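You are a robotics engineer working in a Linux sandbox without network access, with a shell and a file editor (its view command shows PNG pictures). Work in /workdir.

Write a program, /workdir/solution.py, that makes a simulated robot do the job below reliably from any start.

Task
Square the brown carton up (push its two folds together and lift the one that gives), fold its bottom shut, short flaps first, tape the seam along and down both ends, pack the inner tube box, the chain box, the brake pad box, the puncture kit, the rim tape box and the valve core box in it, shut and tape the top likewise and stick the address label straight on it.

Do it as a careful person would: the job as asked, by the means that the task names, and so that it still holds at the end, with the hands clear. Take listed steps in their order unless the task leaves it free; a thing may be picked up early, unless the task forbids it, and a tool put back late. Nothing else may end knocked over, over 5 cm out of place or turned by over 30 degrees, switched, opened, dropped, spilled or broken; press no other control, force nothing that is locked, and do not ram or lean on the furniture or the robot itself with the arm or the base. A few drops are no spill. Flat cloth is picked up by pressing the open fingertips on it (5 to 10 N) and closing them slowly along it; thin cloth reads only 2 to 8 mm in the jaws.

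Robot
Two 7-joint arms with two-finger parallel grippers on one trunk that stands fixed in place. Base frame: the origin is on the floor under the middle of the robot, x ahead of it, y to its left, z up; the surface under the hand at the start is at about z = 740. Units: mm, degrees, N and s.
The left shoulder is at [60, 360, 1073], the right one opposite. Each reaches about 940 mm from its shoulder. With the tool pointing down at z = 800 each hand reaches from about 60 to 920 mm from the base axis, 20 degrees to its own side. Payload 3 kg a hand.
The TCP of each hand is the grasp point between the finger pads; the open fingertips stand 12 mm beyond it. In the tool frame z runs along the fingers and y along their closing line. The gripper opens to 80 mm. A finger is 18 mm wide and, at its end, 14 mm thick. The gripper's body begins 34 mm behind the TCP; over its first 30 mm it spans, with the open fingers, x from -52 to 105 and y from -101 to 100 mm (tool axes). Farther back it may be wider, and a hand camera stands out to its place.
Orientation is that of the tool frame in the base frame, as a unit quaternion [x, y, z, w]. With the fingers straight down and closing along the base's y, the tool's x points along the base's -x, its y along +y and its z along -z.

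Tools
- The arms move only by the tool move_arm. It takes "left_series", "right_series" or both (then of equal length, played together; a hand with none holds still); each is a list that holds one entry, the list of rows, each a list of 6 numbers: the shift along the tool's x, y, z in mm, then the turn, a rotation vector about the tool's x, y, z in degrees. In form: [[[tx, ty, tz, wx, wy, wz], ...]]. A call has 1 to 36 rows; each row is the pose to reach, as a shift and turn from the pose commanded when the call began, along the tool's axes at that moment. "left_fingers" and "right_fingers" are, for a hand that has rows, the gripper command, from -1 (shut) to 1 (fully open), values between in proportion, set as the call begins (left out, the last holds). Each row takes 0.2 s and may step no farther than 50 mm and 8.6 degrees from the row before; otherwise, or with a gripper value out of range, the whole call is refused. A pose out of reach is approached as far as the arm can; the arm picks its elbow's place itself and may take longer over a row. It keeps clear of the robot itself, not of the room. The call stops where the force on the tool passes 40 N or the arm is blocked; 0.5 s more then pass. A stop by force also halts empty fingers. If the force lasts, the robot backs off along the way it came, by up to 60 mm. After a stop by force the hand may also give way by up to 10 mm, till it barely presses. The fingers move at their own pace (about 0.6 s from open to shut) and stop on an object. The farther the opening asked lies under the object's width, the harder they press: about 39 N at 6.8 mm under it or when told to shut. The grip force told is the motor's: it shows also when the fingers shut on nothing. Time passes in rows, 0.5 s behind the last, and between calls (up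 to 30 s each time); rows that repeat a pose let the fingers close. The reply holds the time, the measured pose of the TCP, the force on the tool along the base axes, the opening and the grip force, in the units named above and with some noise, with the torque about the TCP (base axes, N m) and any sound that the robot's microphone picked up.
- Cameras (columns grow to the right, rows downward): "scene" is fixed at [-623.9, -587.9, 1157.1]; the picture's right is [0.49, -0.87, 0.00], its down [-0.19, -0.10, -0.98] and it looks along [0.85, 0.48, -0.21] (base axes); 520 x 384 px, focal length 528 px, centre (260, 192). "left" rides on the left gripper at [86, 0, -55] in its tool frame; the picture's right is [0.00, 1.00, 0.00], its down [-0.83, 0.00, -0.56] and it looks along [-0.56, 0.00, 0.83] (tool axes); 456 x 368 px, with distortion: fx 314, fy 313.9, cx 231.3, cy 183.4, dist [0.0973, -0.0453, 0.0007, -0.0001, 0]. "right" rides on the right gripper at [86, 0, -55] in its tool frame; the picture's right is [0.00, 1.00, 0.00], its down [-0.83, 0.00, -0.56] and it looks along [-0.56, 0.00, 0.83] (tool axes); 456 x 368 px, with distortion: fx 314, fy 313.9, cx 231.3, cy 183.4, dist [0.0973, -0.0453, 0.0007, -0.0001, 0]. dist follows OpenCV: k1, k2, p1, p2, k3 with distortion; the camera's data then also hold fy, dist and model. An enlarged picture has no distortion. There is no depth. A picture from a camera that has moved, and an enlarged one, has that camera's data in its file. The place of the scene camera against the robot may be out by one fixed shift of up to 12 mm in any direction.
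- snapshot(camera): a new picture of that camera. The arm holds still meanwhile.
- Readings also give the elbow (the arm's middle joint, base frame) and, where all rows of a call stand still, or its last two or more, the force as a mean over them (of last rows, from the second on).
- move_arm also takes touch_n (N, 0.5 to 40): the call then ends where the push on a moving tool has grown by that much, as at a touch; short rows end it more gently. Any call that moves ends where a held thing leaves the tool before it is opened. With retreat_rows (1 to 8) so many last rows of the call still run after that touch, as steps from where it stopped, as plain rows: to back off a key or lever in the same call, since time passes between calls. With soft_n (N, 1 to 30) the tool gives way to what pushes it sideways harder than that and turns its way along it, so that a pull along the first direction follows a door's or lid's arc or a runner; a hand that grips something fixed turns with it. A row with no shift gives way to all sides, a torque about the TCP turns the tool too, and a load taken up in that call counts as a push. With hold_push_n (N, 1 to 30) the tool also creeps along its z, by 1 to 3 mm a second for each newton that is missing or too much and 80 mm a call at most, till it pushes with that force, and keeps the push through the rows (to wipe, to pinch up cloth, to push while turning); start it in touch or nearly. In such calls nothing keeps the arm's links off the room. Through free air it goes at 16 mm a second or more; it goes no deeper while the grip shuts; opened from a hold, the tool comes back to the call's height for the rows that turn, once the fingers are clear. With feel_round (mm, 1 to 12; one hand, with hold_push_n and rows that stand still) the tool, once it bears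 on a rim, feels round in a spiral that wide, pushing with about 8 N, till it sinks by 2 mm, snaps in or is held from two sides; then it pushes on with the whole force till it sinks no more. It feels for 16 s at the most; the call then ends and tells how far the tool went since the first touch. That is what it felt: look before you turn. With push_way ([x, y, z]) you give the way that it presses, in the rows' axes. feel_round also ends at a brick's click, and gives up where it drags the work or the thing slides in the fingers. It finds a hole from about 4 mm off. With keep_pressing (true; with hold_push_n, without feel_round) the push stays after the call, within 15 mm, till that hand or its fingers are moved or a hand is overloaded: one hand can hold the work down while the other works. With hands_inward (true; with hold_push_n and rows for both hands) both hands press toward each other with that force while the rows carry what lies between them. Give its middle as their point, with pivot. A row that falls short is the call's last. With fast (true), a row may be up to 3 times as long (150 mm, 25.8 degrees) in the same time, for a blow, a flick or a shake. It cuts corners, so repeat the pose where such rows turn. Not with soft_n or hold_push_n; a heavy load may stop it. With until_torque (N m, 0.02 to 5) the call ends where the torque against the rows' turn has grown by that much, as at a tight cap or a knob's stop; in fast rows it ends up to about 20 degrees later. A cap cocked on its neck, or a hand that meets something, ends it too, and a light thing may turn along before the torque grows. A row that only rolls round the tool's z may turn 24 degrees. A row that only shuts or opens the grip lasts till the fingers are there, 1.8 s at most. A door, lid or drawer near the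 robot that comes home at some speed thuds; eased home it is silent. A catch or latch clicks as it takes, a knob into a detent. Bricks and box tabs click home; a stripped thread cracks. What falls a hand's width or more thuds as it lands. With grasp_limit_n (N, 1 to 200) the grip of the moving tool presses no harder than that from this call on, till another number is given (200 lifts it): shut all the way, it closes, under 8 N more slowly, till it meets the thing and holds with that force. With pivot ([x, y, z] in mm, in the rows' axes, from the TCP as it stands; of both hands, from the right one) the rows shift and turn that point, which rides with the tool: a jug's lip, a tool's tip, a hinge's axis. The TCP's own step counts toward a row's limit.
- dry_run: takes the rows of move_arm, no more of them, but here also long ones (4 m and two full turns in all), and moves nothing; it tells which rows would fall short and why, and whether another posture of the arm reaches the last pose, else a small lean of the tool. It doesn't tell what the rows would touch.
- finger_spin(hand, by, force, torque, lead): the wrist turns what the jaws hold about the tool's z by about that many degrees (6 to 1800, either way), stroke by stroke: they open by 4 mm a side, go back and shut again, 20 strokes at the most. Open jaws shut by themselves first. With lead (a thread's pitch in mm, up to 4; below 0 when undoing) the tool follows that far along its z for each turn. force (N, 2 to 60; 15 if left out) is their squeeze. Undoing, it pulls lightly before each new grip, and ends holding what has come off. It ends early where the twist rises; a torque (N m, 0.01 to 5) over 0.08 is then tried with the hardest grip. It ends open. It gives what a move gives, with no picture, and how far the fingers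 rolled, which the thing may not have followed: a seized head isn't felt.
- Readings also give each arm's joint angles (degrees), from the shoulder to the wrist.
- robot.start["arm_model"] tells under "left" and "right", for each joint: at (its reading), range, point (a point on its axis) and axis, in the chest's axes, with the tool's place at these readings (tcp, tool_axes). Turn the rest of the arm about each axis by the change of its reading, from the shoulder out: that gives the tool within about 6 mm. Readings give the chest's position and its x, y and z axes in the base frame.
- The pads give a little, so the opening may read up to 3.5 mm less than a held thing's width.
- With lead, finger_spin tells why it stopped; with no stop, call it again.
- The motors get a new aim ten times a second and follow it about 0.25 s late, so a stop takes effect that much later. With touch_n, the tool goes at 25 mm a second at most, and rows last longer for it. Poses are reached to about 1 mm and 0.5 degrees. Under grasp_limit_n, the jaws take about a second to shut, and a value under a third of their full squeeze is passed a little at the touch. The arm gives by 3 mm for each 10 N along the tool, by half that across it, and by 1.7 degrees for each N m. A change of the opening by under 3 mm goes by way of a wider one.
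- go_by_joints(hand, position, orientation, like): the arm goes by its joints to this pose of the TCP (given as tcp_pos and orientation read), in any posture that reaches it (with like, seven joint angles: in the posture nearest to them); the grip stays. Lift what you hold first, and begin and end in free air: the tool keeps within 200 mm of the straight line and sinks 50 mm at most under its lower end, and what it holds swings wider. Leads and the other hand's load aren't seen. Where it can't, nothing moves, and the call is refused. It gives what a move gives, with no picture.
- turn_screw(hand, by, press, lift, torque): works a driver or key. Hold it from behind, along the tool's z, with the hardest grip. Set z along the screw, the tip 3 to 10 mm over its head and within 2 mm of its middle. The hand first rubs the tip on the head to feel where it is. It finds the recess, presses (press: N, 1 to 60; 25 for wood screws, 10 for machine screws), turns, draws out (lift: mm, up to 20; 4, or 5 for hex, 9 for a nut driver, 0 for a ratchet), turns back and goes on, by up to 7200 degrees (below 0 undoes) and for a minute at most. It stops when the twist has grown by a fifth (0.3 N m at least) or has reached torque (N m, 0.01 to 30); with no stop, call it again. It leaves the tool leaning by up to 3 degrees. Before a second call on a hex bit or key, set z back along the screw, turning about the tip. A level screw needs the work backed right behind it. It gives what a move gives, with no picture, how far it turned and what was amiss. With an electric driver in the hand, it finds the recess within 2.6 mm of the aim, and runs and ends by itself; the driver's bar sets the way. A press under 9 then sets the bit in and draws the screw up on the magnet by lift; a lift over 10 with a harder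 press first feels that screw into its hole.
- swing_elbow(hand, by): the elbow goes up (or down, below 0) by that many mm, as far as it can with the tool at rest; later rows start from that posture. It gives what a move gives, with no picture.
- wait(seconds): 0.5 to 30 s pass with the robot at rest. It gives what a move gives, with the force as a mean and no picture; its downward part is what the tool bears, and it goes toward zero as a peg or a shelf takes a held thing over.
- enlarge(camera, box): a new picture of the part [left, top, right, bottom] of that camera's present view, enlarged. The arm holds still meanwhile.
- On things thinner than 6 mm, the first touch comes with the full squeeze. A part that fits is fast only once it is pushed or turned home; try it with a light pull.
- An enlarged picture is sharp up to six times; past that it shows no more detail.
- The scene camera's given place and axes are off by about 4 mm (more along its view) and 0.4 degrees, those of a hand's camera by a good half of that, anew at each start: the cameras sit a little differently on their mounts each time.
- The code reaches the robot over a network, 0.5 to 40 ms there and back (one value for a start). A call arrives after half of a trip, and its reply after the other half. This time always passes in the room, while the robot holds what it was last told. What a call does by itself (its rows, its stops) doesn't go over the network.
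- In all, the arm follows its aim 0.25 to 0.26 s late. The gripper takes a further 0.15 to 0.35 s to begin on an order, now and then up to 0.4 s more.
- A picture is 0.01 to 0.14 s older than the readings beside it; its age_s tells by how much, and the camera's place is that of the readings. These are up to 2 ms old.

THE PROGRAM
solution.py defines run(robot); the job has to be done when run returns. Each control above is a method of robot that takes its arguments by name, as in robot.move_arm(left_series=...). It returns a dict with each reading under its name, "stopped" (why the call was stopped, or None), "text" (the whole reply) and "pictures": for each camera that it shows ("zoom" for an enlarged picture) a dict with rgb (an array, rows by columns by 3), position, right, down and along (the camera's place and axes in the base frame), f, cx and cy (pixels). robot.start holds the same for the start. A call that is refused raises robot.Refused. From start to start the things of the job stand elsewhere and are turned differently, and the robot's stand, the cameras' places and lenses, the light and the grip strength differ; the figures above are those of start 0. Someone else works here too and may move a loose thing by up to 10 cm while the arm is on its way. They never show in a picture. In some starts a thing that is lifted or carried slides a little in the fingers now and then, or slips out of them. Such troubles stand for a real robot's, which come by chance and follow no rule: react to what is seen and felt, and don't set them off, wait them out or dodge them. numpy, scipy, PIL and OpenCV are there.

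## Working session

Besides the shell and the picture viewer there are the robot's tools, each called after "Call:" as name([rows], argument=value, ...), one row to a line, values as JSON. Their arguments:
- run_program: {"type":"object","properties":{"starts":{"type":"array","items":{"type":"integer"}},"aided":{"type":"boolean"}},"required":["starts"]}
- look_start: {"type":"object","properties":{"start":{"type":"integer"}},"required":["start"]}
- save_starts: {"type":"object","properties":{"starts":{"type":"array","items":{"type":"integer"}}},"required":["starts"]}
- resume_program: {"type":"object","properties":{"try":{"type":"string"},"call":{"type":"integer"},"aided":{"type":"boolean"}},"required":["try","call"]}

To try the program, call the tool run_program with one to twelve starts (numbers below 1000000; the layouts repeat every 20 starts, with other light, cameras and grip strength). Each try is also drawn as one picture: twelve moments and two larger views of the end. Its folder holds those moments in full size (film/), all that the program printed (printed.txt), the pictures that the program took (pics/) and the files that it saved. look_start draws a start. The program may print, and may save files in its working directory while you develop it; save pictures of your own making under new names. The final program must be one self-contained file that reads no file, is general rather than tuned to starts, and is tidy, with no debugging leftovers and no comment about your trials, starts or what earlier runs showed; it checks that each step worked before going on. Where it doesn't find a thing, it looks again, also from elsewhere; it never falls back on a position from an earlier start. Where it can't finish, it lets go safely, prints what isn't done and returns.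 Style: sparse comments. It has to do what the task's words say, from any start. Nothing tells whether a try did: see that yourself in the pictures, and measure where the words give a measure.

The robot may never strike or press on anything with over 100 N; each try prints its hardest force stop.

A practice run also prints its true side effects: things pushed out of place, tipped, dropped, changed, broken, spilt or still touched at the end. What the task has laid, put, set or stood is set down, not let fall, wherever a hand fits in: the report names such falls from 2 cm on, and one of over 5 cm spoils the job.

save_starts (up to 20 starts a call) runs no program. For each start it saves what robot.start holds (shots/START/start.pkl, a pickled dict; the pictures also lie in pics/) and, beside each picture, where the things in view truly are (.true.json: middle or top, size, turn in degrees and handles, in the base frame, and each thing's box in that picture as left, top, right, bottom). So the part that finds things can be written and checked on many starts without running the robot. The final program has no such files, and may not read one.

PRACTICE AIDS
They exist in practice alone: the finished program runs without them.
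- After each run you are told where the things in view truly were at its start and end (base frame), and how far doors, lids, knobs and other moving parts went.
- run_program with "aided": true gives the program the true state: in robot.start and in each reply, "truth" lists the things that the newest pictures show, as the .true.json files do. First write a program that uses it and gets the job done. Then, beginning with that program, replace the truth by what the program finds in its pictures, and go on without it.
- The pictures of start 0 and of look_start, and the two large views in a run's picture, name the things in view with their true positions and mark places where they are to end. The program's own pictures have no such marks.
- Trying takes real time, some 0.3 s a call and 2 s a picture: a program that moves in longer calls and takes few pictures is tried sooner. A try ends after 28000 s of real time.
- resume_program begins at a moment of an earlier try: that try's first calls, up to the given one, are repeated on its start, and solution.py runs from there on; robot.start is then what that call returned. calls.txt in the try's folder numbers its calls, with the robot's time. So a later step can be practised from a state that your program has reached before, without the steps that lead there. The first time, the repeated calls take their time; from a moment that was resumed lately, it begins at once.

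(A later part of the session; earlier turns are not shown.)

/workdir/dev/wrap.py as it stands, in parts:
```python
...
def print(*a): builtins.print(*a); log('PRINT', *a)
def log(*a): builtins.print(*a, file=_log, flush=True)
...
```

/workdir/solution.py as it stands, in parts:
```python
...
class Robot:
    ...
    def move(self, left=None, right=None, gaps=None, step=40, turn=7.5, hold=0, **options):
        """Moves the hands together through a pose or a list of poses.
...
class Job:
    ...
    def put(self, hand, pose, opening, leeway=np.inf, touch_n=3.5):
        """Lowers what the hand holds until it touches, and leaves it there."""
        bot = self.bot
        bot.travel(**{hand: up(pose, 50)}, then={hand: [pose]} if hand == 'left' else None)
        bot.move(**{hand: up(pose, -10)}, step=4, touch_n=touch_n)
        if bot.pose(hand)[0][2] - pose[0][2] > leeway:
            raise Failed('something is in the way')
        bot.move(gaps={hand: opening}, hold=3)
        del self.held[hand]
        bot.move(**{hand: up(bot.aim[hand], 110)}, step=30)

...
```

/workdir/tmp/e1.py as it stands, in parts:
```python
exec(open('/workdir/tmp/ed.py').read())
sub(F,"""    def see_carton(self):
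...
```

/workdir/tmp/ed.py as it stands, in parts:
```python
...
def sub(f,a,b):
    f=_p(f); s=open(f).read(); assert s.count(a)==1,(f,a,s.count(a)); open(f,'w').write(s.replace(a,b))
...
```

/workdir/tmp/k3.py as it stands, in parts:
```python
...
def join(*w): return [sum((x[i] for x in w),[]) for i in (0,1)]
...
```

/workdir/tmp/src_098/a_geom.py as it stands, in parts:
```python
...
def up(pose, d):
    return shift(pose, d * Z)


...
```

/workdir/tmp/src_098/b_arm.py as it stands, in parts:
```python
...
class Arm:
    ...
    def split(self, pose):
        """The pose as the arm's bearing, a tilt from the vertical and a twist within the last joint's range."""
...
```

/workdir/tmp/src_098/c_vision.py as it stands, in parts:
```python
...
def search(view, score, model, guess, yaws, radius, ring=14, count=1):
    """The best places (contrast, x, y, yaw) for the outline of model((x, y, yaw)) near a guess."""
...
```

View /workdir/tmp/m.png

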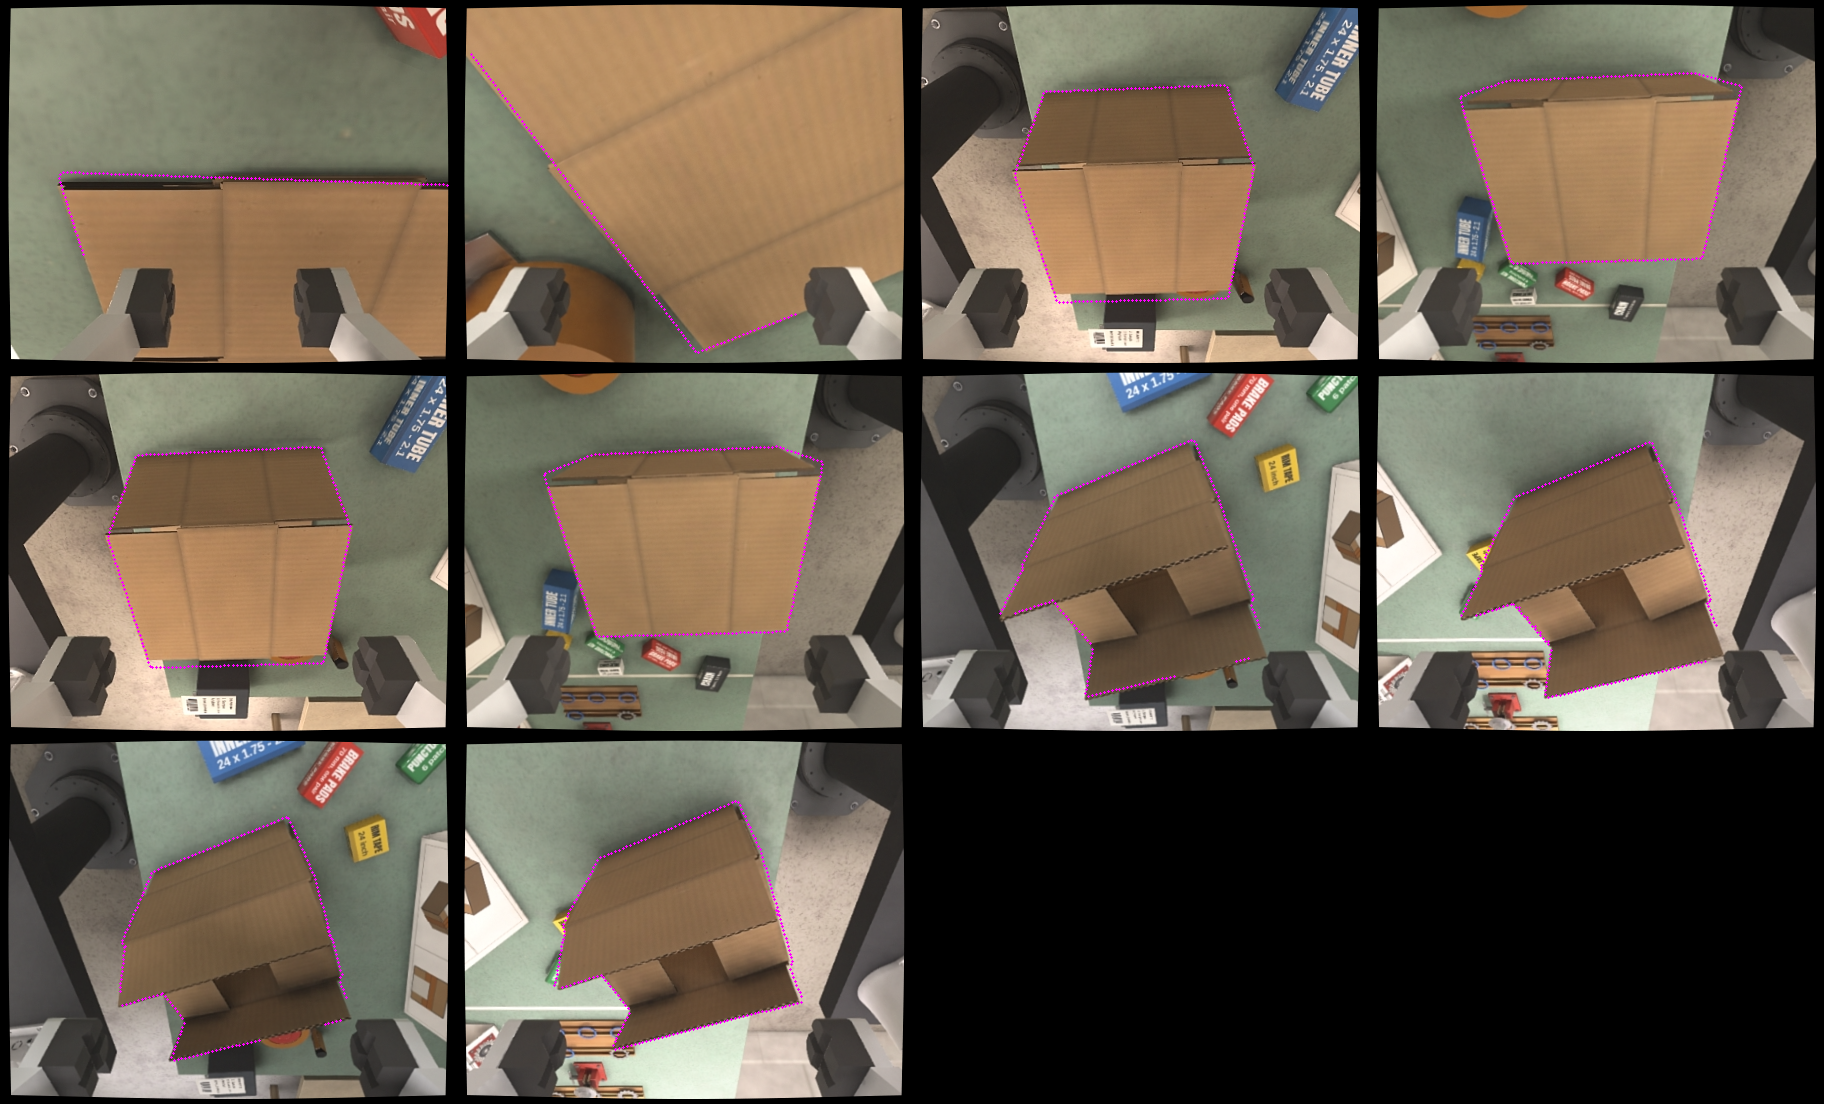

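```bash
cd /workdir; cat > tmp/pb.py <<'E'
import glob,re,sys
for d in sorted(sum([glob.glob('/workdir/runs/%s_start*'%r) for r in sys.argv[1:]],[]),key=lambda d:(int(d.split('start')[1])%20,d)):
    L=[re.sub(' +',' ',l).replace('[ ','[') for l in open(d+'/log.txt')]
    o=[]
    for i,l in enumerate(L):
        if '(right hand): the force on the tool change' in l and re.search(r'g2\d T',l):
            q=lambda l:re.findall(r'\[(-?\d+(?:, -?\d+){6})\]',l)
            prev=[q(x)[-1] for x in L[i-4:i] if q(x) and ' r [' in x]
            o.append('%s -> %s'%(prev[-1].replace(' ','') if prev else '',q(l)[-1].replace(' ','')))
    if any(abs(int(x.split('->')[1].split(',')[2]))>17 or abs(int(x.split('->')[1].split(',')[4]))>35 for x in o): print(int(d.split('start')[1])%20,d[14:],' | '.join(o))
E
python3 tmp/pb.py 090 091 092 093 098; dev/l.sh 098_start472 6 7 220 | grep -v "^ R" | grep -B12 "160 move" | tail -8;  sed -n 135,220p src/e_poses.py
```

```text
0 090_start300 -93,-23,124,151,15,17,20 -> -106,-28,139,149,22,10,16 | -8,13,27,148,-51,25,68 -> -4,21,21,145,-64,24,79
0 092_start400 -32,20,50,146,-62,33,74 -> -26,28,43,143,-73,33,83 | -10,14,28,148,-52,26,68 -> -8,22,25,144,-66,25,80
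0 093_start440 -11,15,29,146,-53,27,68 -> -6,22,23,143,-65,24,78
1 090_start321 -20,15,18,146,-48,16,41 -> -14,23,10,142,-62,12,52 | -40,19,37,144,-65,25,54 -> -35,26,32,140,-76,25,63
1 091_start361 -46,21,41,144,-57,19,44 -> -38,29,32,140,-72,17,57 | -107,-34,121,143,65,25,-43 -> -115,-39,132,139,76,22,-50
1 093_start421 -32,17,30,144,-61,23,51 -> -27,24,24,141,-73,21,62 | -38,18,36,144,-64,24,53 -> -34,26,30,141,-75,24,63
2 090_start322 -93,-16,115,162,-1,8,24 -> -113,-22,138,160,4,2,22
2 091_start342 -85,-19,110,162,-1,11,27 -> -102,-23,129,160,2,5,26 | -83,-21,110,162,6,12,22 -> -98,-23,125,161,8,6,21
2 091_start362 -97,-12,115,162,-16,9,35 -> -116,-21,138,161,-9,1,32 | -82,-23,112,161,19,12,12 -> -103,-26,133,159,22,4,11
2 093_start422 -93,-14,112,161,-22,12,42 -> -110,-23,132,160,-15,4,39 | -85,-22,112,162,11,11,17 -> -103,-26,132,160,14,4,17
2 098_start462 -47,-20,73,163,4,23,21 -> -100,-22,126,161,0,7,26 | -53,-28,82,162,23,26,8 -> -95,-26,127,160,25,7,11
3 090_start303 -10,29,34,126,-50,36,72 -> -6,35,29,124,-56,33,76 | 13,25,11,128,-32,30,61 -> 16,31,8,126,-36,26,65
3 092_start403 -10,29,34,127,-48,36,71 -> -6,35,28,124,-55,33,76 | 18,24,6,128,-29,29,59 -> 21,30,3,127,-33,24,62
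3 093_start443 -8,29,34,125,-49,41,73 -> -5,34,30,123,-55,38,77 | 5,26,20,126,-41,37,68 -> 6,32,19,123,-47,34,73
4 091_start344 -99,-21,136,148,29,14,7 -> -112,-28,151,145,39,7,0 | -1,16,25,146,-46,18,61 -> 4,25,18,142,-62,15,75
4 092_start404 -18,19,41,146,-56,22,68 -> -10,27,31,141,-70,21,80 | 10,14,15,148,-39,16,57 -> 16,22,7,144,-50,12,67
5 091_start345 -33,15,44,150,-66,30,69 -> -28,23,38,147,-77,32,78 | -8,10,22,151,-54,27,67 -> -5,18,18,148,-65,25,77
5 093_start425 -28,14,39,150,-64,29,68 -> -26,22,36,146,-75,30,76 | -29,14,40,150,-64,29,68 -> -25,22,35,147,-75,29,76
5 098_start465 -64,-15,85,156,-6,24,26 -> -110,-26,134,154,3,7,23 | -11,-1,26,153,-36,31,51 -> -9,16,20,148,-63,25,74
6 090_start306 -23,18,27,142,-60,28,56 -> -19,24,22,139,-69,26,65 | -33,20,36,140,-64,31,58 -> -29,27,31,138,-74,30,66
6 092_start406 -31,18,33,142,-60,25,54 -> -27,26,26,139,-71,23,64 | -21,18,23,141,-59,27,55 -> -18,24,19,138,-69,24,63
7 090_start307 -13,16,17,142,-56,26,55 -> -11,20,14,141,-63,24,61 | -2,15,6,144,-44,22,55 -> 0,19,4,142,-47,20,57 | -104,-33,122,144,41,21,-6 -> -113,-36,133,142,47,16,-10
7 092_start407 -11,16,15,143,-56,25,54 -> -11,22,14,140,-66,23,63 | -35,21,39,141,-63,33,63 -> -31,26,34,138,-73,32,71
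8 090_start308 7,26,16,125,-44,36,57 -> 7,31,15,123,-48,35,61 | 23,25,-1,127,-29,29,50 -> 24,30,-3,126,-31,25,53
8 092_start408 0,27,23,124,-48,38,60 -> 2,32,20,123,-53,36,65 | 19,24,3,126,-36,33,53 -> 20,30,1,125,-39,29,56
8 098_start468 -9,21,32,125,-43,44,54 -> -2,33,24,123,-56,38,66 | 7,18,16,126,-36,41,50 -> 10,30,10,124,-46,32,60
9 090_start309 -2,21,8,134,-50,25,44 -> -1,27,6,132,-56,22,50 | -5,21,10,134,-50,26,45 -> -2,27,6,132,-57,22,52
9 092_start409 -11,22,17,133,-54,28,46 -> -9,27,14,131,-60,25,51 | 0,21,5,134,-48,24,43 -> 2,26,2,132,-52,21,48
9 098_start469 -13,13,21,135,-43,32,38 -> -10,28,15,130,-62,25,54 | 4,12,2,136,-36,29,30 -> 9,27,-5,132,-48,17,44
10 090_start310 -7,19,20,139,-42,25,60 -> -3,26,14,136,-52,21,68 | -4,18,17,139,-40,24,58 -> 0,26,11,137,-49,20,67
10 092_start410 -22,22,33,137,-51,29,65 -> -16,30,27,134,-61,26,73 | -1,18,13,139,-38,23,56 -> 3,26,7,136,-47,19,64
10 093_start450 -1,19,13,139,-40,23,58 -> 3,26,8,136,-48,19,65
10 098_start470 -35,15,48,138,-41,34,56 -> -22,31,32,133,-64,29,74 | 1,10,13,139,-26,30,45 -> 8,26,4,135,-42,18,60
11 090_start311 -5,27,16,124,-48,34,51 -> -3,32,13,123,-52,31,55 | 1,25,10,126,-44,32,48 -> 1,31,9,124,-49,29,52
11 092_start411 -9,27,20,124,-50,35,52 -> -7,32,18,123,-54,33,56 | 3,25,7,126,-42,31,48 -> 5,30,4,125,-46,27,52
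11 098_start471 -9,19,22,126,-41,39,45 -> -5,31,15,123,-52,31,54 | 7,19,6,124,-32,39,45 -> 10,31,1,122,-39,30,52
12 091_start352 -109,-7,123,168,2,2,14 -> -147,-17,162,165,4,-8,13 | -52,10,51,160,-65,13,63 -> -45,24,41,153,-92,18,84
12 092_start412 -63,11,60,161,-71,14,66 -> -52,26,47,155,-96,21,85 | -111,-7,124,168,-2,2,15 -> -147,-17,160,165,0,-9,15
12 093_start452 -65,-64,102,160,94,54,-42 -> -70,-66,110,157,103,51,-46 | -110,-7,124,167,0,2,14 -> -147,-17,160,165,1,-8,14
12 098_start472 -23,-14,39,169,10,16,7 -> -51,25,46,155,-94,20,84 | -42,-20,64,167,35,19,-10 -> -149,-18,164,165,10,-9,8
13 090_start333 -14,22,31,137,-55,30,60 -> -10,28,26,134,-62,28,65 | 22,18,-5,139,-35,21,48 -> 24,23,-7,138,-39,18,52
13 093_start433 -14,22,31,136,-54,30,59 -> -10,28,26,133,-62,28,64 | -103,-32,129,138,29,21,-1 -> -111,-36,139,136,35,15,-4
14 091_start354 -122,-20,133,154,18,6,-13 -> -140,-25,152,152,21,-2,-16 | -46,17,42,148,-69,22,51 -> -40,26,35,144,-83,23,62
14 092_start414 -115,-22,127,156,17,4,-13 -> -130,-26,142,154,18,-3,-13 | -118,-19,125,156,-9,6,12 -> -131,-25,139,155,-6,-1,12
14 098_start474 -86,-14,95,155,10,15,-10 -> -137,-25,150,152,22,-1,-17 | -48,2,48,153,-36,20,24 -> -38,25,33,143,-83,22,60
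15 091_start355 -103,-18,122,160,17,6,0 -> -123,-23,143,158,19,-1,-1 | -105,-17,122,160,5,6,11 -> -125,-23,143,158,8,-1,10
15 093_start435 -100,-17,119,162,13,6,3 -> -125,-23,144,159,16,-2,2 | -104,-16,120,161,6,6,7 -> -127,-22,143,159,9,-2,6
15 098_start475 -61,-21,81,162,23,19,-6 -> -126,-23,146,159,23,-3,-4 | -63,-22,83,161,27,19,-10 -> -125,-24,146,158,29,-2,-10
16 091_start356 -8,28,13,122,-41,30,42 -> -6,34,10,120,-45,26,46 | -11,29,15,122,-42,30,42 -> -9,34,12,120,-46,27,46
16 093_start436 -13,29,18,122,-44,32,45 -> -11,34,15,120,-48,29,49 | -10,29,15,121,-42,31,44 -> -8,35,12,119,-46,27,48
16 098_start476 -1,19,7,125,-29,34,34 -> 3,32,1,122,-37,23,42 | -13,20,18,125,-34,36,39 -> -7,32,11,122,-44,27,49
17 091_start357 -22,19,31,143,-55,22,52 -> -15,26,24,139,-66,20,62 | -7,17,19,142,-52,23,52 -> -4,24,13,139,-63,19,61
17 093_start437 -23,19,33,143,-57,22,54 -> -17,27,25,139,-68,20,64 | 8,15,4,146,-38,16,42 -> 13,23,-3,143,-47,10,50
18 090_start338 -2,31,24,119,-47,38,56 -> 0,36,21,117,-51,34,59 | 15,29,8,120,-33,34,50 -> 17,34,5,119,-37,29,54
18 092_start418 -3,31,25,119,-47,38,56 -> -2,37,23,117,-53,35,60 | 24,29,-3,120,-26,30,43 -> 25,34,-4,119,-28,26,45
18 098_start478 11,21,12,122,-30,38,44 -> 13,34,8,120,-40,28,53 | 33,20,-11,124,-18,36,39 -> 33,34,-11,122,-19,24,43
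19 091_start359 -125,-14,137,157,25,7,-3 -> -144,-23,160,152,48,0,-22 | -102,-28,119,152,64,18,-32 -> -113,-34,133,148,78,16,-42
19 093_start439 -122,-15,135,156,33,8,-10 -> -138,-25,156,150,64,3,-34 | -134,-12,142,158,12,6,6 -> -151,-20,162,156,21,-1,0
19 098_start479 -70,-15,81,158,24,20,-3 -> -138,-24,156,151,58,3,-29 | -137,4,137,159,-26,19,33 -> -154,-21,164,156,15,-3,4
 154 move 246s r [348 -130 1005] F[-3.8 -1.7 -2.5] g22 T[12 -9 76] 
 155 move 247s r [358 -128 1012] F[-4.9 -1.6 -4.2] g22 T[12 -5 85] 
 155 SOUND ['heard: snap']
 156 move 249s r [336 -136 1012] F[0.6 -0.2 -3.3] g22 T[1 0 21] 
 157 move 252s r [373 -123 1170] F[-0.3 0.9 -4.5] g22 T[1 2 16] [-2, -27, 6, 150, 79, 97, 35] 
 158 move 253s l [555 6 1007] F[-0.1 0.3 -0.5] g50 
 159 move 255s l [554 102 1136] F[-0.7 0. 0. ] g50 
 160 move 260s r [408 -304 881] F[0.3 -0.1 -4.7] g22 T[10 24 -4] [-23, -14, 39, 169, 10, 16, 7] 
def box_grasp(name, size, more_pitch=0):
    pitch, offset = PACKING[name][3:]
    offset = np.clip(offset, 12 - size[0] / 2, size[0] / 2 - 12)
    return touch(vec(0, offset, size[2] / 2 - 12), lean(Y, -pitch - more_pitch))


def box_release(name, size):
    """The hand that sets a box down in the carton, tilted so that the hand's body stays over the opening."""
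    (x, y, z), roll, pitch = PACKING[name][:3]
    grasp = box_grasp(name, size)
    R = rot(Y, -roll * np.sign(x)) @ lean(Y, -pitch) @ grasp[1].T
    return mul((vec(x, y, z + np.abs(R[2]) @ (size[1], size[0], size[2]) / 2), R), grasp)


def flipping(start, end, k):
    """The carton's pose and the hands' tilt when the share k of the turn from bottom up to upright is done."""
    level = between(start, end, k)
    R = level[1] @ rot(X, 180 * k)
    return (level[0] + 190 * Z - R[:, 2] * END_GRIP, R), np.interp(k, (0, 0.35, 0.7, 1), (54, 90, 90, 116))


def both(pose, *cases):
    """The poses of the left and of the right hand for each case."""
    return [[pose(side, *case) for case in cases] for side in (1, -1)]


def joined(*works):
    return [sum(poses, []) for poses in zip(*works)]


def carried(hands, *cartons):
    return [[mul(carton, pose) for carton in cartons for pose in poses] for poses in hands]


class Roller:
    """Guides the tape gun's roller over the carton by feel. Places and forces are (x, z), as in `taping`."""

    def __init__(self, bot, carton, rim, droop):
        self.bot, self.carton, self.rim = bot, carton, rim
        self.grip = GUN_GRIP[0], lean(-X, GUN_PITCH + droop)
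        self.at, self.tilt, self.push, self.normal, self.feeds = vec(0, 0), 0, vec(0, 0), 0, False
        self.width, self.pried = bot.gap('right'), 0

    def go(self, x, z, tilt, step=6, turn=7.5):
        bot, self.at, self.tilt = self.bot, vec(x, z), tilt
        bot.move(right=mul(self.carton, taping(self.rim, x, z, tilt, self.grip)), step=step, turn=turn, hold=1)
        self.feeds |= bot.heard('rip')
        self.pried = bot.gap('right') - self.width
        axes = mul(bot.pose('right'), inv(self.grip))[1]
        ahead = (bot.force('right') + GUN_WEIGHT) @ axes[:, 0]
        # Across the handle, the torque tells the force better than the force reading does.
        torque = 1000 * vec(*bot.reply['right_torque']) + np.cross(axes @ GUN_MIDDLE, GUN_WEIGHT)
        behind = (GUN_GRIP[0][1] * ahead - torque @ axes[:, 2]) / GUN_GRIP[0][0]
        self.push = (axes @ (ahead, behind, 0) @ self.carton[1])[::2]

    def advance(self, length, want, tilt=None, **pace):
        """One step along the surface, pressing more or less so that the push nears `want`."""
        out = vec(cos(self.normal), sin(self.normal))
        give = 0.3 + cos(self.normal - self.tilt) ** 2
        if self.feeds and self.pried > 0.6 and self.normal != 90:
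            want = min(want, 4)
        back = (self.push @ out - want) * give
        if self.push @ out > 2:
            back = max(back, 5 * (self.pried - 1.3))
        x, z = self.at + length * vec(-out[1], out[0]) + np.clip(back, -3, 6) * out
        self.go(x, z, self.tilt if tilt is None else tilt, **pace)
        if self.pried > 5:
            raise Failed('the roller is caught')

    def presses(self, force, pried):
        """Whether the roller pushes that hard, or as hard as the grip allows."""
        return self.push @ heading(self.normal)[:2] > force or self.pried > pried

    def follow(self, normals, length, want, until):
        """Rolls on over a surface whose normal lies between the two angles."""
        for _ in range(20):
            if until(*self.at):
                return
            turn = wrap(bearing(self.push) + 8 - self.normal) if np.linalg.norm(self.push) > 1.5 else 30
            self.normal = np.clip(self.normal + np.clip(turn, -40, 30), *normals)
            self.advance(length, want)
        raise Failed('the roller does not follow the carton')
```

```bash
cd /workdir; python3 - <<'E'
exec(open('/workdir/tmp/ed.py').read())
sub(F,"bot.move(**{hand: up(bot.aim[hand], 110)}, step=30)","bot.move(**{hand: up(bot.aim[hand], 110)}, step=14)")
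E
cat src/a_geom.py; python3 dev/b.py final; python3 -m pyflakes solution.py 2>&1 | head; python3 - <<'E'
import re,ast
s=open('/workdir/solution.py').read(); t=ast.parse(s)
names=[n.name for n in ast.walk(t) if isinstance(n,(ast.FunctionDef,ast.ClassDef))]+[x.id for n in t.body if isinstance(n,ast.Assign) for x in ast.walk(n.targets[0]) if isinstance(x,ast.Name)]
print([n for n in names if len(re.findall(r'\b'+n+r'\b',s))<2])
print(len(s.splitlines()),max(map(len,s.splitlines())))
E
grep -n "#" solution.py | cut -c1-170; grep -nE "open\(|import|print" solution.py
```

```text
"""Squares, packs, tapes and labels a carton with two arms, guided by the hand cameras."""
import contextlib
import functools
import itertools

import cv2
import numpy as np
from scipy.spatial.transform import Rotation

TABLE = 740.0
HANDS = ('left', 'right')
X, Y, Z = np.eye(3)
WRIST = -207 * Z


class Failed(Exception):
    """A step did not work; the text says what went wrong."""


class Short(Failed):
    """An arm does not reach a pose."""


class Unseen(Failed):
    """A thing does not show in any picture."""


class Dropped(Failed):
    """A thing has slipped out of the fingers."""


TROUBLES = Failed, ValueError, IndexError, cv2.error  # the last three: a picture that can't be made sense of


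# ---------------------------------------------------------------- geometry
# A pose is a pair (position, rotation matrix); angles are in degrees.

def vec(*v):
    return np.array(v, float)


def unit(v):
    return v / np.linalg.norm(v)


def sin(a):
    return np.sin(np.radians(a))


def cos(a):
    return np.cos(np.radians(a))


def wrap(a, period=360):
    return (a + period / 2) % period - period / 2


def heading(a):
    return vec(cos(a), sin(a), 0)


def bearing(v):
    return np.degrees(np.arctan2(v[1], v[0]))


def skew(a):
    return np.array([[0, -a[2], a[1]], [a[2], 0, -a[0]], [-a[1], a[0], 0]])


def rot(axis, a):
    k = skew(axis)
    return np.eye(3) + sin(a) * k + (1 - cos(a)) * k @ k


def angle(R):
    return np.degrees(np.arccos(np.clip((np.trace(R) - 1) / 2, -1, 1)))


def frame(z, x):
    z = unit(z)
    x = unit(x - z * (x @ z))
    return np.column_stack([x, skew(z) @ x, z])


def lean(out, a):
    """Tool pointing down with its camera toward `out` and its wrist leaning that way by `a`."""
    return frame(-Z * cos(a) - out * sin(a), out * cos(a) - Z * sin(a))


def spot(x, y, yaw, z=TABLE):
    return vec(x, y, z), rot(Z, yaw)


def mul(a, b):
    return a[0] + a[1] @ b[0], a[1] @ b[1]


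def inv(a):
    return -a[1].T @ a[0], a[1].T


def apply(pose, points):
    return pose[0] + np.asarray(points, float) @ pose[1].T


def shift(pose, d):
    return pose[0] + d, pose[1]


def up(pose, d):
    return shift(pose, d * Z)


def at_height(pose, z):
    return up(pose, z - pose[0][2])


def is_near(a, b, distance, turn):
    return np.linalg.norm(a[0] - b[0]) < distance and angle(a[1].T @ b[1]) < turn


def between(a, b, k, about=(0, 0, 0)):
    """The pose at the share k of the way from a to b; its point `about` goes straight."""
    turn = Rotation.from_rotvec(k * Rotation.from_matrix(a[1].T @ b[1]).as_rotvec())
    return touch((1 - k) * apply(a, about) + k * apply(b, about), a[1] @ turn.as_matrix(), about)


def paces(a, b, step, turn):
    return int(max(np.linalg.norm(b[0] - a[0]) / step, angle(a[1].T @ b[1]) / turn) + 0.999)


def rows_between(a, b, step, turn):
    n = paces(a, b, step, turn)
    return [between(a, b, (k + 1) / n) for k in range(n)]


def eased(a, b, n=12):
    """Hand poses from a to b that start and end slowly, the wrist going straight."""
    return [between(a, b, (1 - cos(180 * (k + 1) / n)) / 2, WRIST) for k in range(n)]


def touch(p, R, at=(0, 0, 12)):
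    """The pose that puts the tool's point `at` on p."""
    return p - R @ vec(*at), R


def rest(R, y0, y1, p, n):
    """The pose in which the fingertips between tool y0 and y1 lie on the plane (p, n), over p."""
    tips = np.array([(x, y, 12) for x in (-9, 9) for y in (y0, y1)]) @ R.T
    mid = tips.mean(0)
    return p - mid + n * (mid @ n - (tips @ n).min()), R


def block(xs, ys, zs):
    return np.array(list(itertools.product(xs, ys, zs)), float)


def disc(x, y, r, zs):
    return np.array([(x + r * cos(a), y + r * sin(a), z) for a in range(0, 360, 15) for z in zs])


DOWN = lean(-X, 0)

python3.13: No module named pyflakes
[]
2184 120
32:TROUBLES = Failed, ValueError, IndexError, cv2.error  # the last three: a picture that can't be made sense of
35:# ---------------------------------------------------------------- geometry
36:# A pose is a pair (position, rotation matrix); angles are in degrees.
165:# ---------------------------------------------------------------- arms and room
309:                # A shoulder that has to swing round fast pulls the hand off its path.
436:            # The hands turn only while they are well apart.
479:# ---------------------------------------------------------------- vision
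699:# ---------------------------------------------------------------- the things of the job
701:GOODS = {  # size (long, wide, high) and hue, in the order of packing
711:HINGE = {'long': (Y, 75, 0, 76, 3.5), 'short': (X, 110, -4, 72, 1)}  # outward, offset, drop, length, face
718:# The flat carton's origin is the middle of its lower long wall; x runs toward the top flaps.
722:# The gun's origin is its roller; x runs from the handle toward it, and z from the side plate to the hub.
727:GUN_RESTS = (0, 0), (-6, 90), (0, 180)  # pitch and roll: on its plate, on its belly and on its hub
944:# ---------------------------------------------------------------- hand poses in the carton's frame
945:# side is 1 for the left hand and -1 for the right one; press is how far the aim lies inside the card.
947:CREASE = -110 * Y  # the edge on which the carton stays while it is opened
951:GUN_PITCH = 8  # slanting pads hold the handle over a greater length
957:PACKING = {  # place of the box's underside, roll and pitch there, pitch and offset of the grasp
1126:        # Across the handle, the torque tells the force better than the force reading does.
1160:# ---------------------------------------------------------------- the job
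1208:        self.troubled = 0  # how often the present step has failed
1209:        self.clamped, self.held = False, {}  # held: by hand, the pose and opening with which its load is put back
1211:    # ---- looking
1292:    # ---- planning
1399:    # ---- taking and leaving things
1526:    # ---- the steps
1561:        # Coming from over the carton, the fingers can't land on something that lies beside a fold.
1574:        # Squeezed too lightly, the carton rises like a plate instead of opening.
1666:            # The goods keep the short flaps from being bent far in, so one hand holds them down at first.
1675:        # A crease that was bent outward before needs longer to set.
1759:        # With a finger set against the tape roll, the handle does not twist so easily.
1773:        # Held level, the gun would droop between the fingers, so it is first tipped up on its head.
1840:        # The tape sticks from about 4 N on, and little more than that turns the handle in the fingers.
1856:        # The gun's head would hook on the rim of the wall, so it passes that with a gap.
1983:            # The finger rises with the box; on a level path it would only slide it.
2018:            # A box that has left the fingers and is nowhere on the bench may lie in the carton.
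2067:            # A label that is neither on the feeder nor on the carton still sticks to a finger.
2:import contextlib
3:import functools
4:import itertools
6:import cv2
7:import numpy as np
8:from scipy.spatial.transform import Rotation
2150:                print(f'{name}: {trouble}')
2182:            print(f'Stopped, because {trouble}. Not done:', '; '.join(name for name, _ in steps[done:]))
2184:    print('The carton is packed, taped and labelled.')
```

Call:
run_program(starts=[500,501,503,504,506,507,513,517,512,510,518,519])

```text
start 500: the program ran to its end; ended at 775 s after 460 calls; force stops 0; side effects: none; picture: runs/099_start500/film.png
truly, at the start (base frame, mm): brown carton middle [389.0, 147.0, 742.0], turned -82.0 degrees; inner tube box middle [421.0, 313.0, 761.0], turned 8.0 degrees; brown carton inside top [345.0, 141.0, 818.0], turned -82.0 degrees; chain box middle [358.0, 434.0, 754.0], turned 53.0 degrees; brake pad box middle [566.0, 285.0, 755.0], turned 120.0 degrees; puncture kit middle [524.0, 440.0, 751.0], turned -152.0 degrees; rim tape box middle [671.0, 271.0, 752.0], turned 128.0 degrees; valve core box middle [679.0, 371.0, 752.0], turned 153.0 degrees; address label middle [441.0, -360.0, 815.0], turned -85.0 degrees; brown carton back top flap middle [499.0, 12.0, 751.0], turned to 0.0 degrees (shut 90.0, open 0.0); brown carton back wall middle [411.0, -1.0, 751.0], turned to 178.0 degrees (shut 90.0, open 0.0); sprocket spacer middle [603.0, 555.0, 755.0], turned -90.0 degrees; red tape gun middle [495.0, -196.0, 769.0], turned -3.0 degrees; twelve-tooth sprocket middle [613.0, 640.0, 756.0], turned -90.0 degrees; brown carton front top flap middle [477.0, 160.0, 742.0], turned to 0.0 degrees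 (shut 90.0, open 0.0); sprocket spacer middle [678.0, 555.0, 755.0], turned -90.0 degrees
truly, at the end (base frame, mm): brown carton middle [511.0, 108.0, 792.0], turned -164.0 degrees; address label middle [506.0, 150.0, 845.0], turned -74.0 degrees; brown carton back top flap middle [475.0, 218.0, 843.0], turned to 90.2 degrees (shut 90.0, open 0.0); brown carton front top flap middle [501.0, 145.0, 843.0], turned to 90.2 degrees (shut 90.0, open 0.0); brown carton left top flap middle [559.0, 201.0, 839.0], turned to 89.9 degrees (shut 90.0, open 0.0); brown carton right top flap middle [417.0, 162.0, 839.0], turned to 89.9 degrees (shut 90.0, open 0.0); brown carton back wall middle [465.0, 255.0, 792.0], turned to 91.7 degrees (shut 90.0, open 0.0); brown carton left wall middle [596.0, 213.0, 792.0], turned to 88.3 degrees (shut 90.0, open 0.0); brown carton right wall middle [381.0, 151.0, 792.0], turned to 88.3 degrees (shut 90.0, open 0.0); brown carton back bottom flap middle [475.0, 218.0, 742.0], turned to 90.0 degrees (shut 90.0, open 0.0); red tape gun middle [496.0, -212.0, 769.0], turned 0.0 degrees; sprocket spacer middle [603.0, 555.0, 755.0], turned -90.0 degrees
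truly, parts that move: brown carton back top flap turns from 90 (shut) to 0 (open) degrees: 0 at the start, -119.5 to 90.3 on the way, 90.2 at the end; brown carton back wall turns from 90 (shut) to 0 (open) degrees: 178 at the start, 46.1 to 178 on the way, 91.7 at the end; brown carton front top flap turns from 90 (shut) to 0 (open) degrees: 0 at the start, -116.3 to 90.3 on the way, 90.2 at the end; brown carton left wall turns from 90 (shut) to 0 (open) degrees: 2 at the start, 2 to 133.9 on the way, 88.3 at the end; brown carton left top flap turns from 90 (shut) to 0 (open) degrees: 0 at the start, -127.9 to 132.4 on the way, 89.9 at the end; brown carton left bottom flap turns from 90 (shut) to 0 (open) degrees: 0 at the start, 0 to 162.6 on the way, 89.7 at the end; brown carton right top flap turns from 90 (shut) to 0 (open) degrees: -0 at the start, -126.7 to 132.8 on the way, 89.9 at the end; brown carton right wall turns from 90 (shut) to 0 (open) degrees: 2 at the start, 2 to 89.8 on the way, 88.3 at the end
The carton is packed, taped and labelled.

start 501: the program ran to its end; ended at 802 s after 466 calls; force stops 0; side effects: none; picture: runs/099_start501/film.png
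truly, at the start (base frame, mm): brown carton middle [501.0, -10.0, 742.0], turned -74.0 degrees; inner tube box middle [402.0, 183.0, 761.0], turned 5.0 degrees; brown carton inside top [458.0, -22.0, 818.0], turned -74.0 degrees; chain box middle [365.0, 294.0, 754.0], turned 157.0 degrees; brake pad box middle [528.0, 175.0, 755.0], turned -5.0 degrees; puncture kit middle [512.0, 277.0, 751.0], turned -67.0 degrees; rim tape box middle [669.0, 108.0, 752.0], turned -6.0 degrees; valve core box middle [762.0, 182.0, 752.0], turned -117.0 degrees; address label middle [470.0, -504.0, 815.0], turned -99.0 degrees; brown carton back bottom flap middle [456.0, -179.0, 751.0], turned to 0.0 degrees (shut 90.0, open 0.0); brown carton right bottom flap middle [470.0, -211.0, 744.0], turned to -0.0 degrees (shut 90.0, open 0.0); brown carton back wall middle [542.0, -154.0, 751.0], turned to 178.0 degrees (shut 90.0, open 0.0); red tape gun middle [546.0, -327.0, 769.0], turned 2.0 degrees; brown carton back top flap middle [627.0, -130.0, 751.0], turned to 0.0 degrees (shut 90.0, open 0.0); brown carton front bottom flap middle [415.0, -35.0, 742.0], turned to 0.0 degrees (shut 90.0, open 0.0); brown carton left bottom flap middle [409.0, 0.0, 748.0], turned to 0.0 degrees (shut 90.0, open 0.0)
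truly, at the end (base frame, mm): brown carton middle [557.0, -49.0, 792.0], turned -164.0 degrees; address label middle [545.0, -10.0, 845.0], turned -74.0 degrees; brown carton back top flap middle [520.0, 61.0, 843.0], turned to 90.2 degrees (shut 90.0, open 0.0); brown carton front top flap middle [547.0, -12.0, 843.0], turned to 90.2 degrees (shut 90.0, open 0.0); brown carton left top flap middle [605.0, 44.0, 839.0], turned to 89.9 degrees (shut 90.0, open 0.0); brown carton right top flap middle [463.0, 5.0, 839.0], turned to 89.9 degrees (shut 90.0, open 0.0); brown carton back wall middle [510.0, 98.0, 792.0], turned to 91.8 degrees (shut 90.0, open 0.0); brown carton left wall middle [641.0, 56.0, 792.0], turned to 88.2 degrees (shut 90.0, open 0.0); brown carton right wall middle [426.0, -7.0, 792.0], turned to 88.2 degrees (shut 90.0, open 0.0); red tape gun middle [546.0, -323.0, 769.0], turned 1.0 degrees; sprocket spacer middle [603.0, 405.0, 755.0], turned -90.0 degrees; sprocket spacer middle [678.0, 405.0, 755.0], turned -90.0 degrees
truly, parts that move: brown carton back bottom flap turns from 90 (shut) to 0 (open) degrees: 0 at the start, 0 to 90.3 on the way, 90 at the end; brown carton right bottom flap turns from 90 (shut) to 0 (open) degrees: -0 at the start, -0 to 167.2 on the way, 89.7 at the end; brown carton back wall turns from 90 (shut) to 0 (open) degrees: 178 at the start, 46.4 to 178 on the way, 91.8 at the end; brown carton back top flap turns from 90 (shut) to 0 (open) degrees: 0 at the start, -117.2 to 90.3 on the way, 90.2 at the end; brown carton front bottom flap turns from 90 (shut) to 0 (open) degrees: 0 at the start, 0 to 90.3 on the way, 90 at the end; brown carton left bottom flap turns from 90 (shut) to 0 (open) degrees: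 0 at the start, 0 to 162 on the way, 89.7 at the end; brown carton left top flap turns from 90 (shut) to 0 (open) degrees: 0 at the start, -126.1 to 140.2 on the way, 89.9 at the end; brown carton left wall turns from 90 (shut) to 0 (open) degrees: 2 at the start, 2 to 133.6 on the way, 88.2 at the end
The carton is packed, taped and labelled.

start 503: the program ran to its end; ended at 843 s after 499 calls; force stops 0; side effects: none; picture: runs/099_start503/film.png
truly, at the start (base frame, mm): brown carton middle [477.0, 198.0, 742.0], turned -87.0 degrees; inner tube box middle [482.0, 362.0, 761.0], turned 3.0 degrees; brown carton inside top [432.0, 196.0, 818.0], turned -87.0 degrees; chain box middle [464.0, 495.0, 754.0], turned 89.0 degrees; brake pad box middle [741.0, 302.0, 755.0], turned -36.0 degrees; puncture kit middle [718.0, 463.0, 751.0], turned 20.0 degrees; rim tape box middle [586.0, 461.0, 752.0], turned 33.0 degrees; valve core box middle [612.0, 376.0, 752.0], turned 157.0 degrees; address label middle [470.0, -314.0, 815.0], turned -80.0 degrees; brown carton back top flap middle [573.0, 52.0, 751.0], turned to 0.0 degrees (shut 90.0, open 0.0); brown carton right top flap middle [570.0, 17.0, 744.0], turned to -0.0 degrees (shut 90.0, open 0.0); brown carton back wall middle [484.0, 48.0, 751.0], turned to 178.0 degrees (shut 90.0, open 0.0); brown carton right wall middle [485.0, 13.0, 744.0], turned to 2.0 degrees (shut 90.0, open 0.0); red tape gun middle [585.0, -135.0, 769.0], turned -10.0 degrees; brown carton front top flap middle [565.0, 202.0, 742.0], turned to 0.0 degrees (shut 90.0, open 0.0); brown carton back bottom flap middle [395.0, 44.0, 751.0], turned to 0.0 degrees (shut 90.0, open 0.0)
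truly, at the end (base frame, mm): brown carton middle [518.0, 83.0, 792.0], turned -163.0 degrees; address label middle [506.0, 127.0, 845.0], turned -74.0 degrees; brown carton front top flap middle [507.0, 120.0, 843.0], turned to 90.2 degrees (shut 90.0, open 0.0); brown carton back top flap middle [479.0, 192.0, 843.0], turned to 90.2 degrees (shut 90.0, open 0.0); brown carton right top flap middle [422.0, 136.0, 839.0], turned to 89.9 degrees (shut 90.0, open 0.0); brown carton left top flap middle [564.0, 176.0, 839.0], turned to 89.9 degrees (shut 90.0, open 0.0); brown carton back wall middle [468.0, 229.0, 792.0], turned to 92.3 degrees (shut 90.0, open 0.0); brown carton right wall middle [386.0, 124.0, 792.0], turned to 87.7 degrees (shut 90.0, open 0.0); brown carton left wall middle [600.0, 189.0, 792.0], turned to 87.7 degrees (shut 90.0, open 0.0); red tape gun middle [592.0, -141.0, 769.0], turned -12.0 degrees; label feeder middle [496.0, -310.0, 777.0], turned -80.0 degrees
truly, parts that move: brown carton back top flap turns from 90 (shut) to 0 (open) degrees: 0 at the start, -119.2 to 90.3 on the way, 90.2 at the end; brown carton right top flap turns from 90 (shut) to 0 (open) degrees: -0 at the start, -123.9 to 113.1 on the way, 89.9 at the end; brown carton back wall turns from 90 (shut) to 0 (open) degrees: 178 at the start, 45 to 178 on the way, 92.3 at the end; brown carton right wall turns from 90 (shut) to 0 (open) degrees: 2 at the start, 2 to 135 on the way, 87.7 at the end; brown carton front top flap turns from 90 (shut) to 0 (open) degrees: 0 at the start, -115.6 to 90.3 on the way, 90.2 at the end; brown carton back bottom flap turns from 90 (shut) to 0 (open) degrees: 0 at the start, 0 to 90.3 on the way, 90 at the end; brown carton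 left bottom flap turns from 90 (shut) to 0 (open) degrees: 0 at the start, 0 to 162.6 on the way, 89.7 at the end; brown carton left wall turns from 90 (shut) to 0 (open) degrees: 2 at the start, 2 to 135 on the way, 87.7 at the end
tape the bottom: stopped in row 12 (right hand): the held thing left the tool; the commanded pose is now the measured one
pack the chain box: stopped in row 8 (left hand): the held thing left the tool; the commanded pose is now the measured one
The carton is packed, taped and labelled.

start 504: the program ran to its end; ended at 850 s after 505 calls; force stops 0; side effects: none; picture: runs/099_start504/film.png
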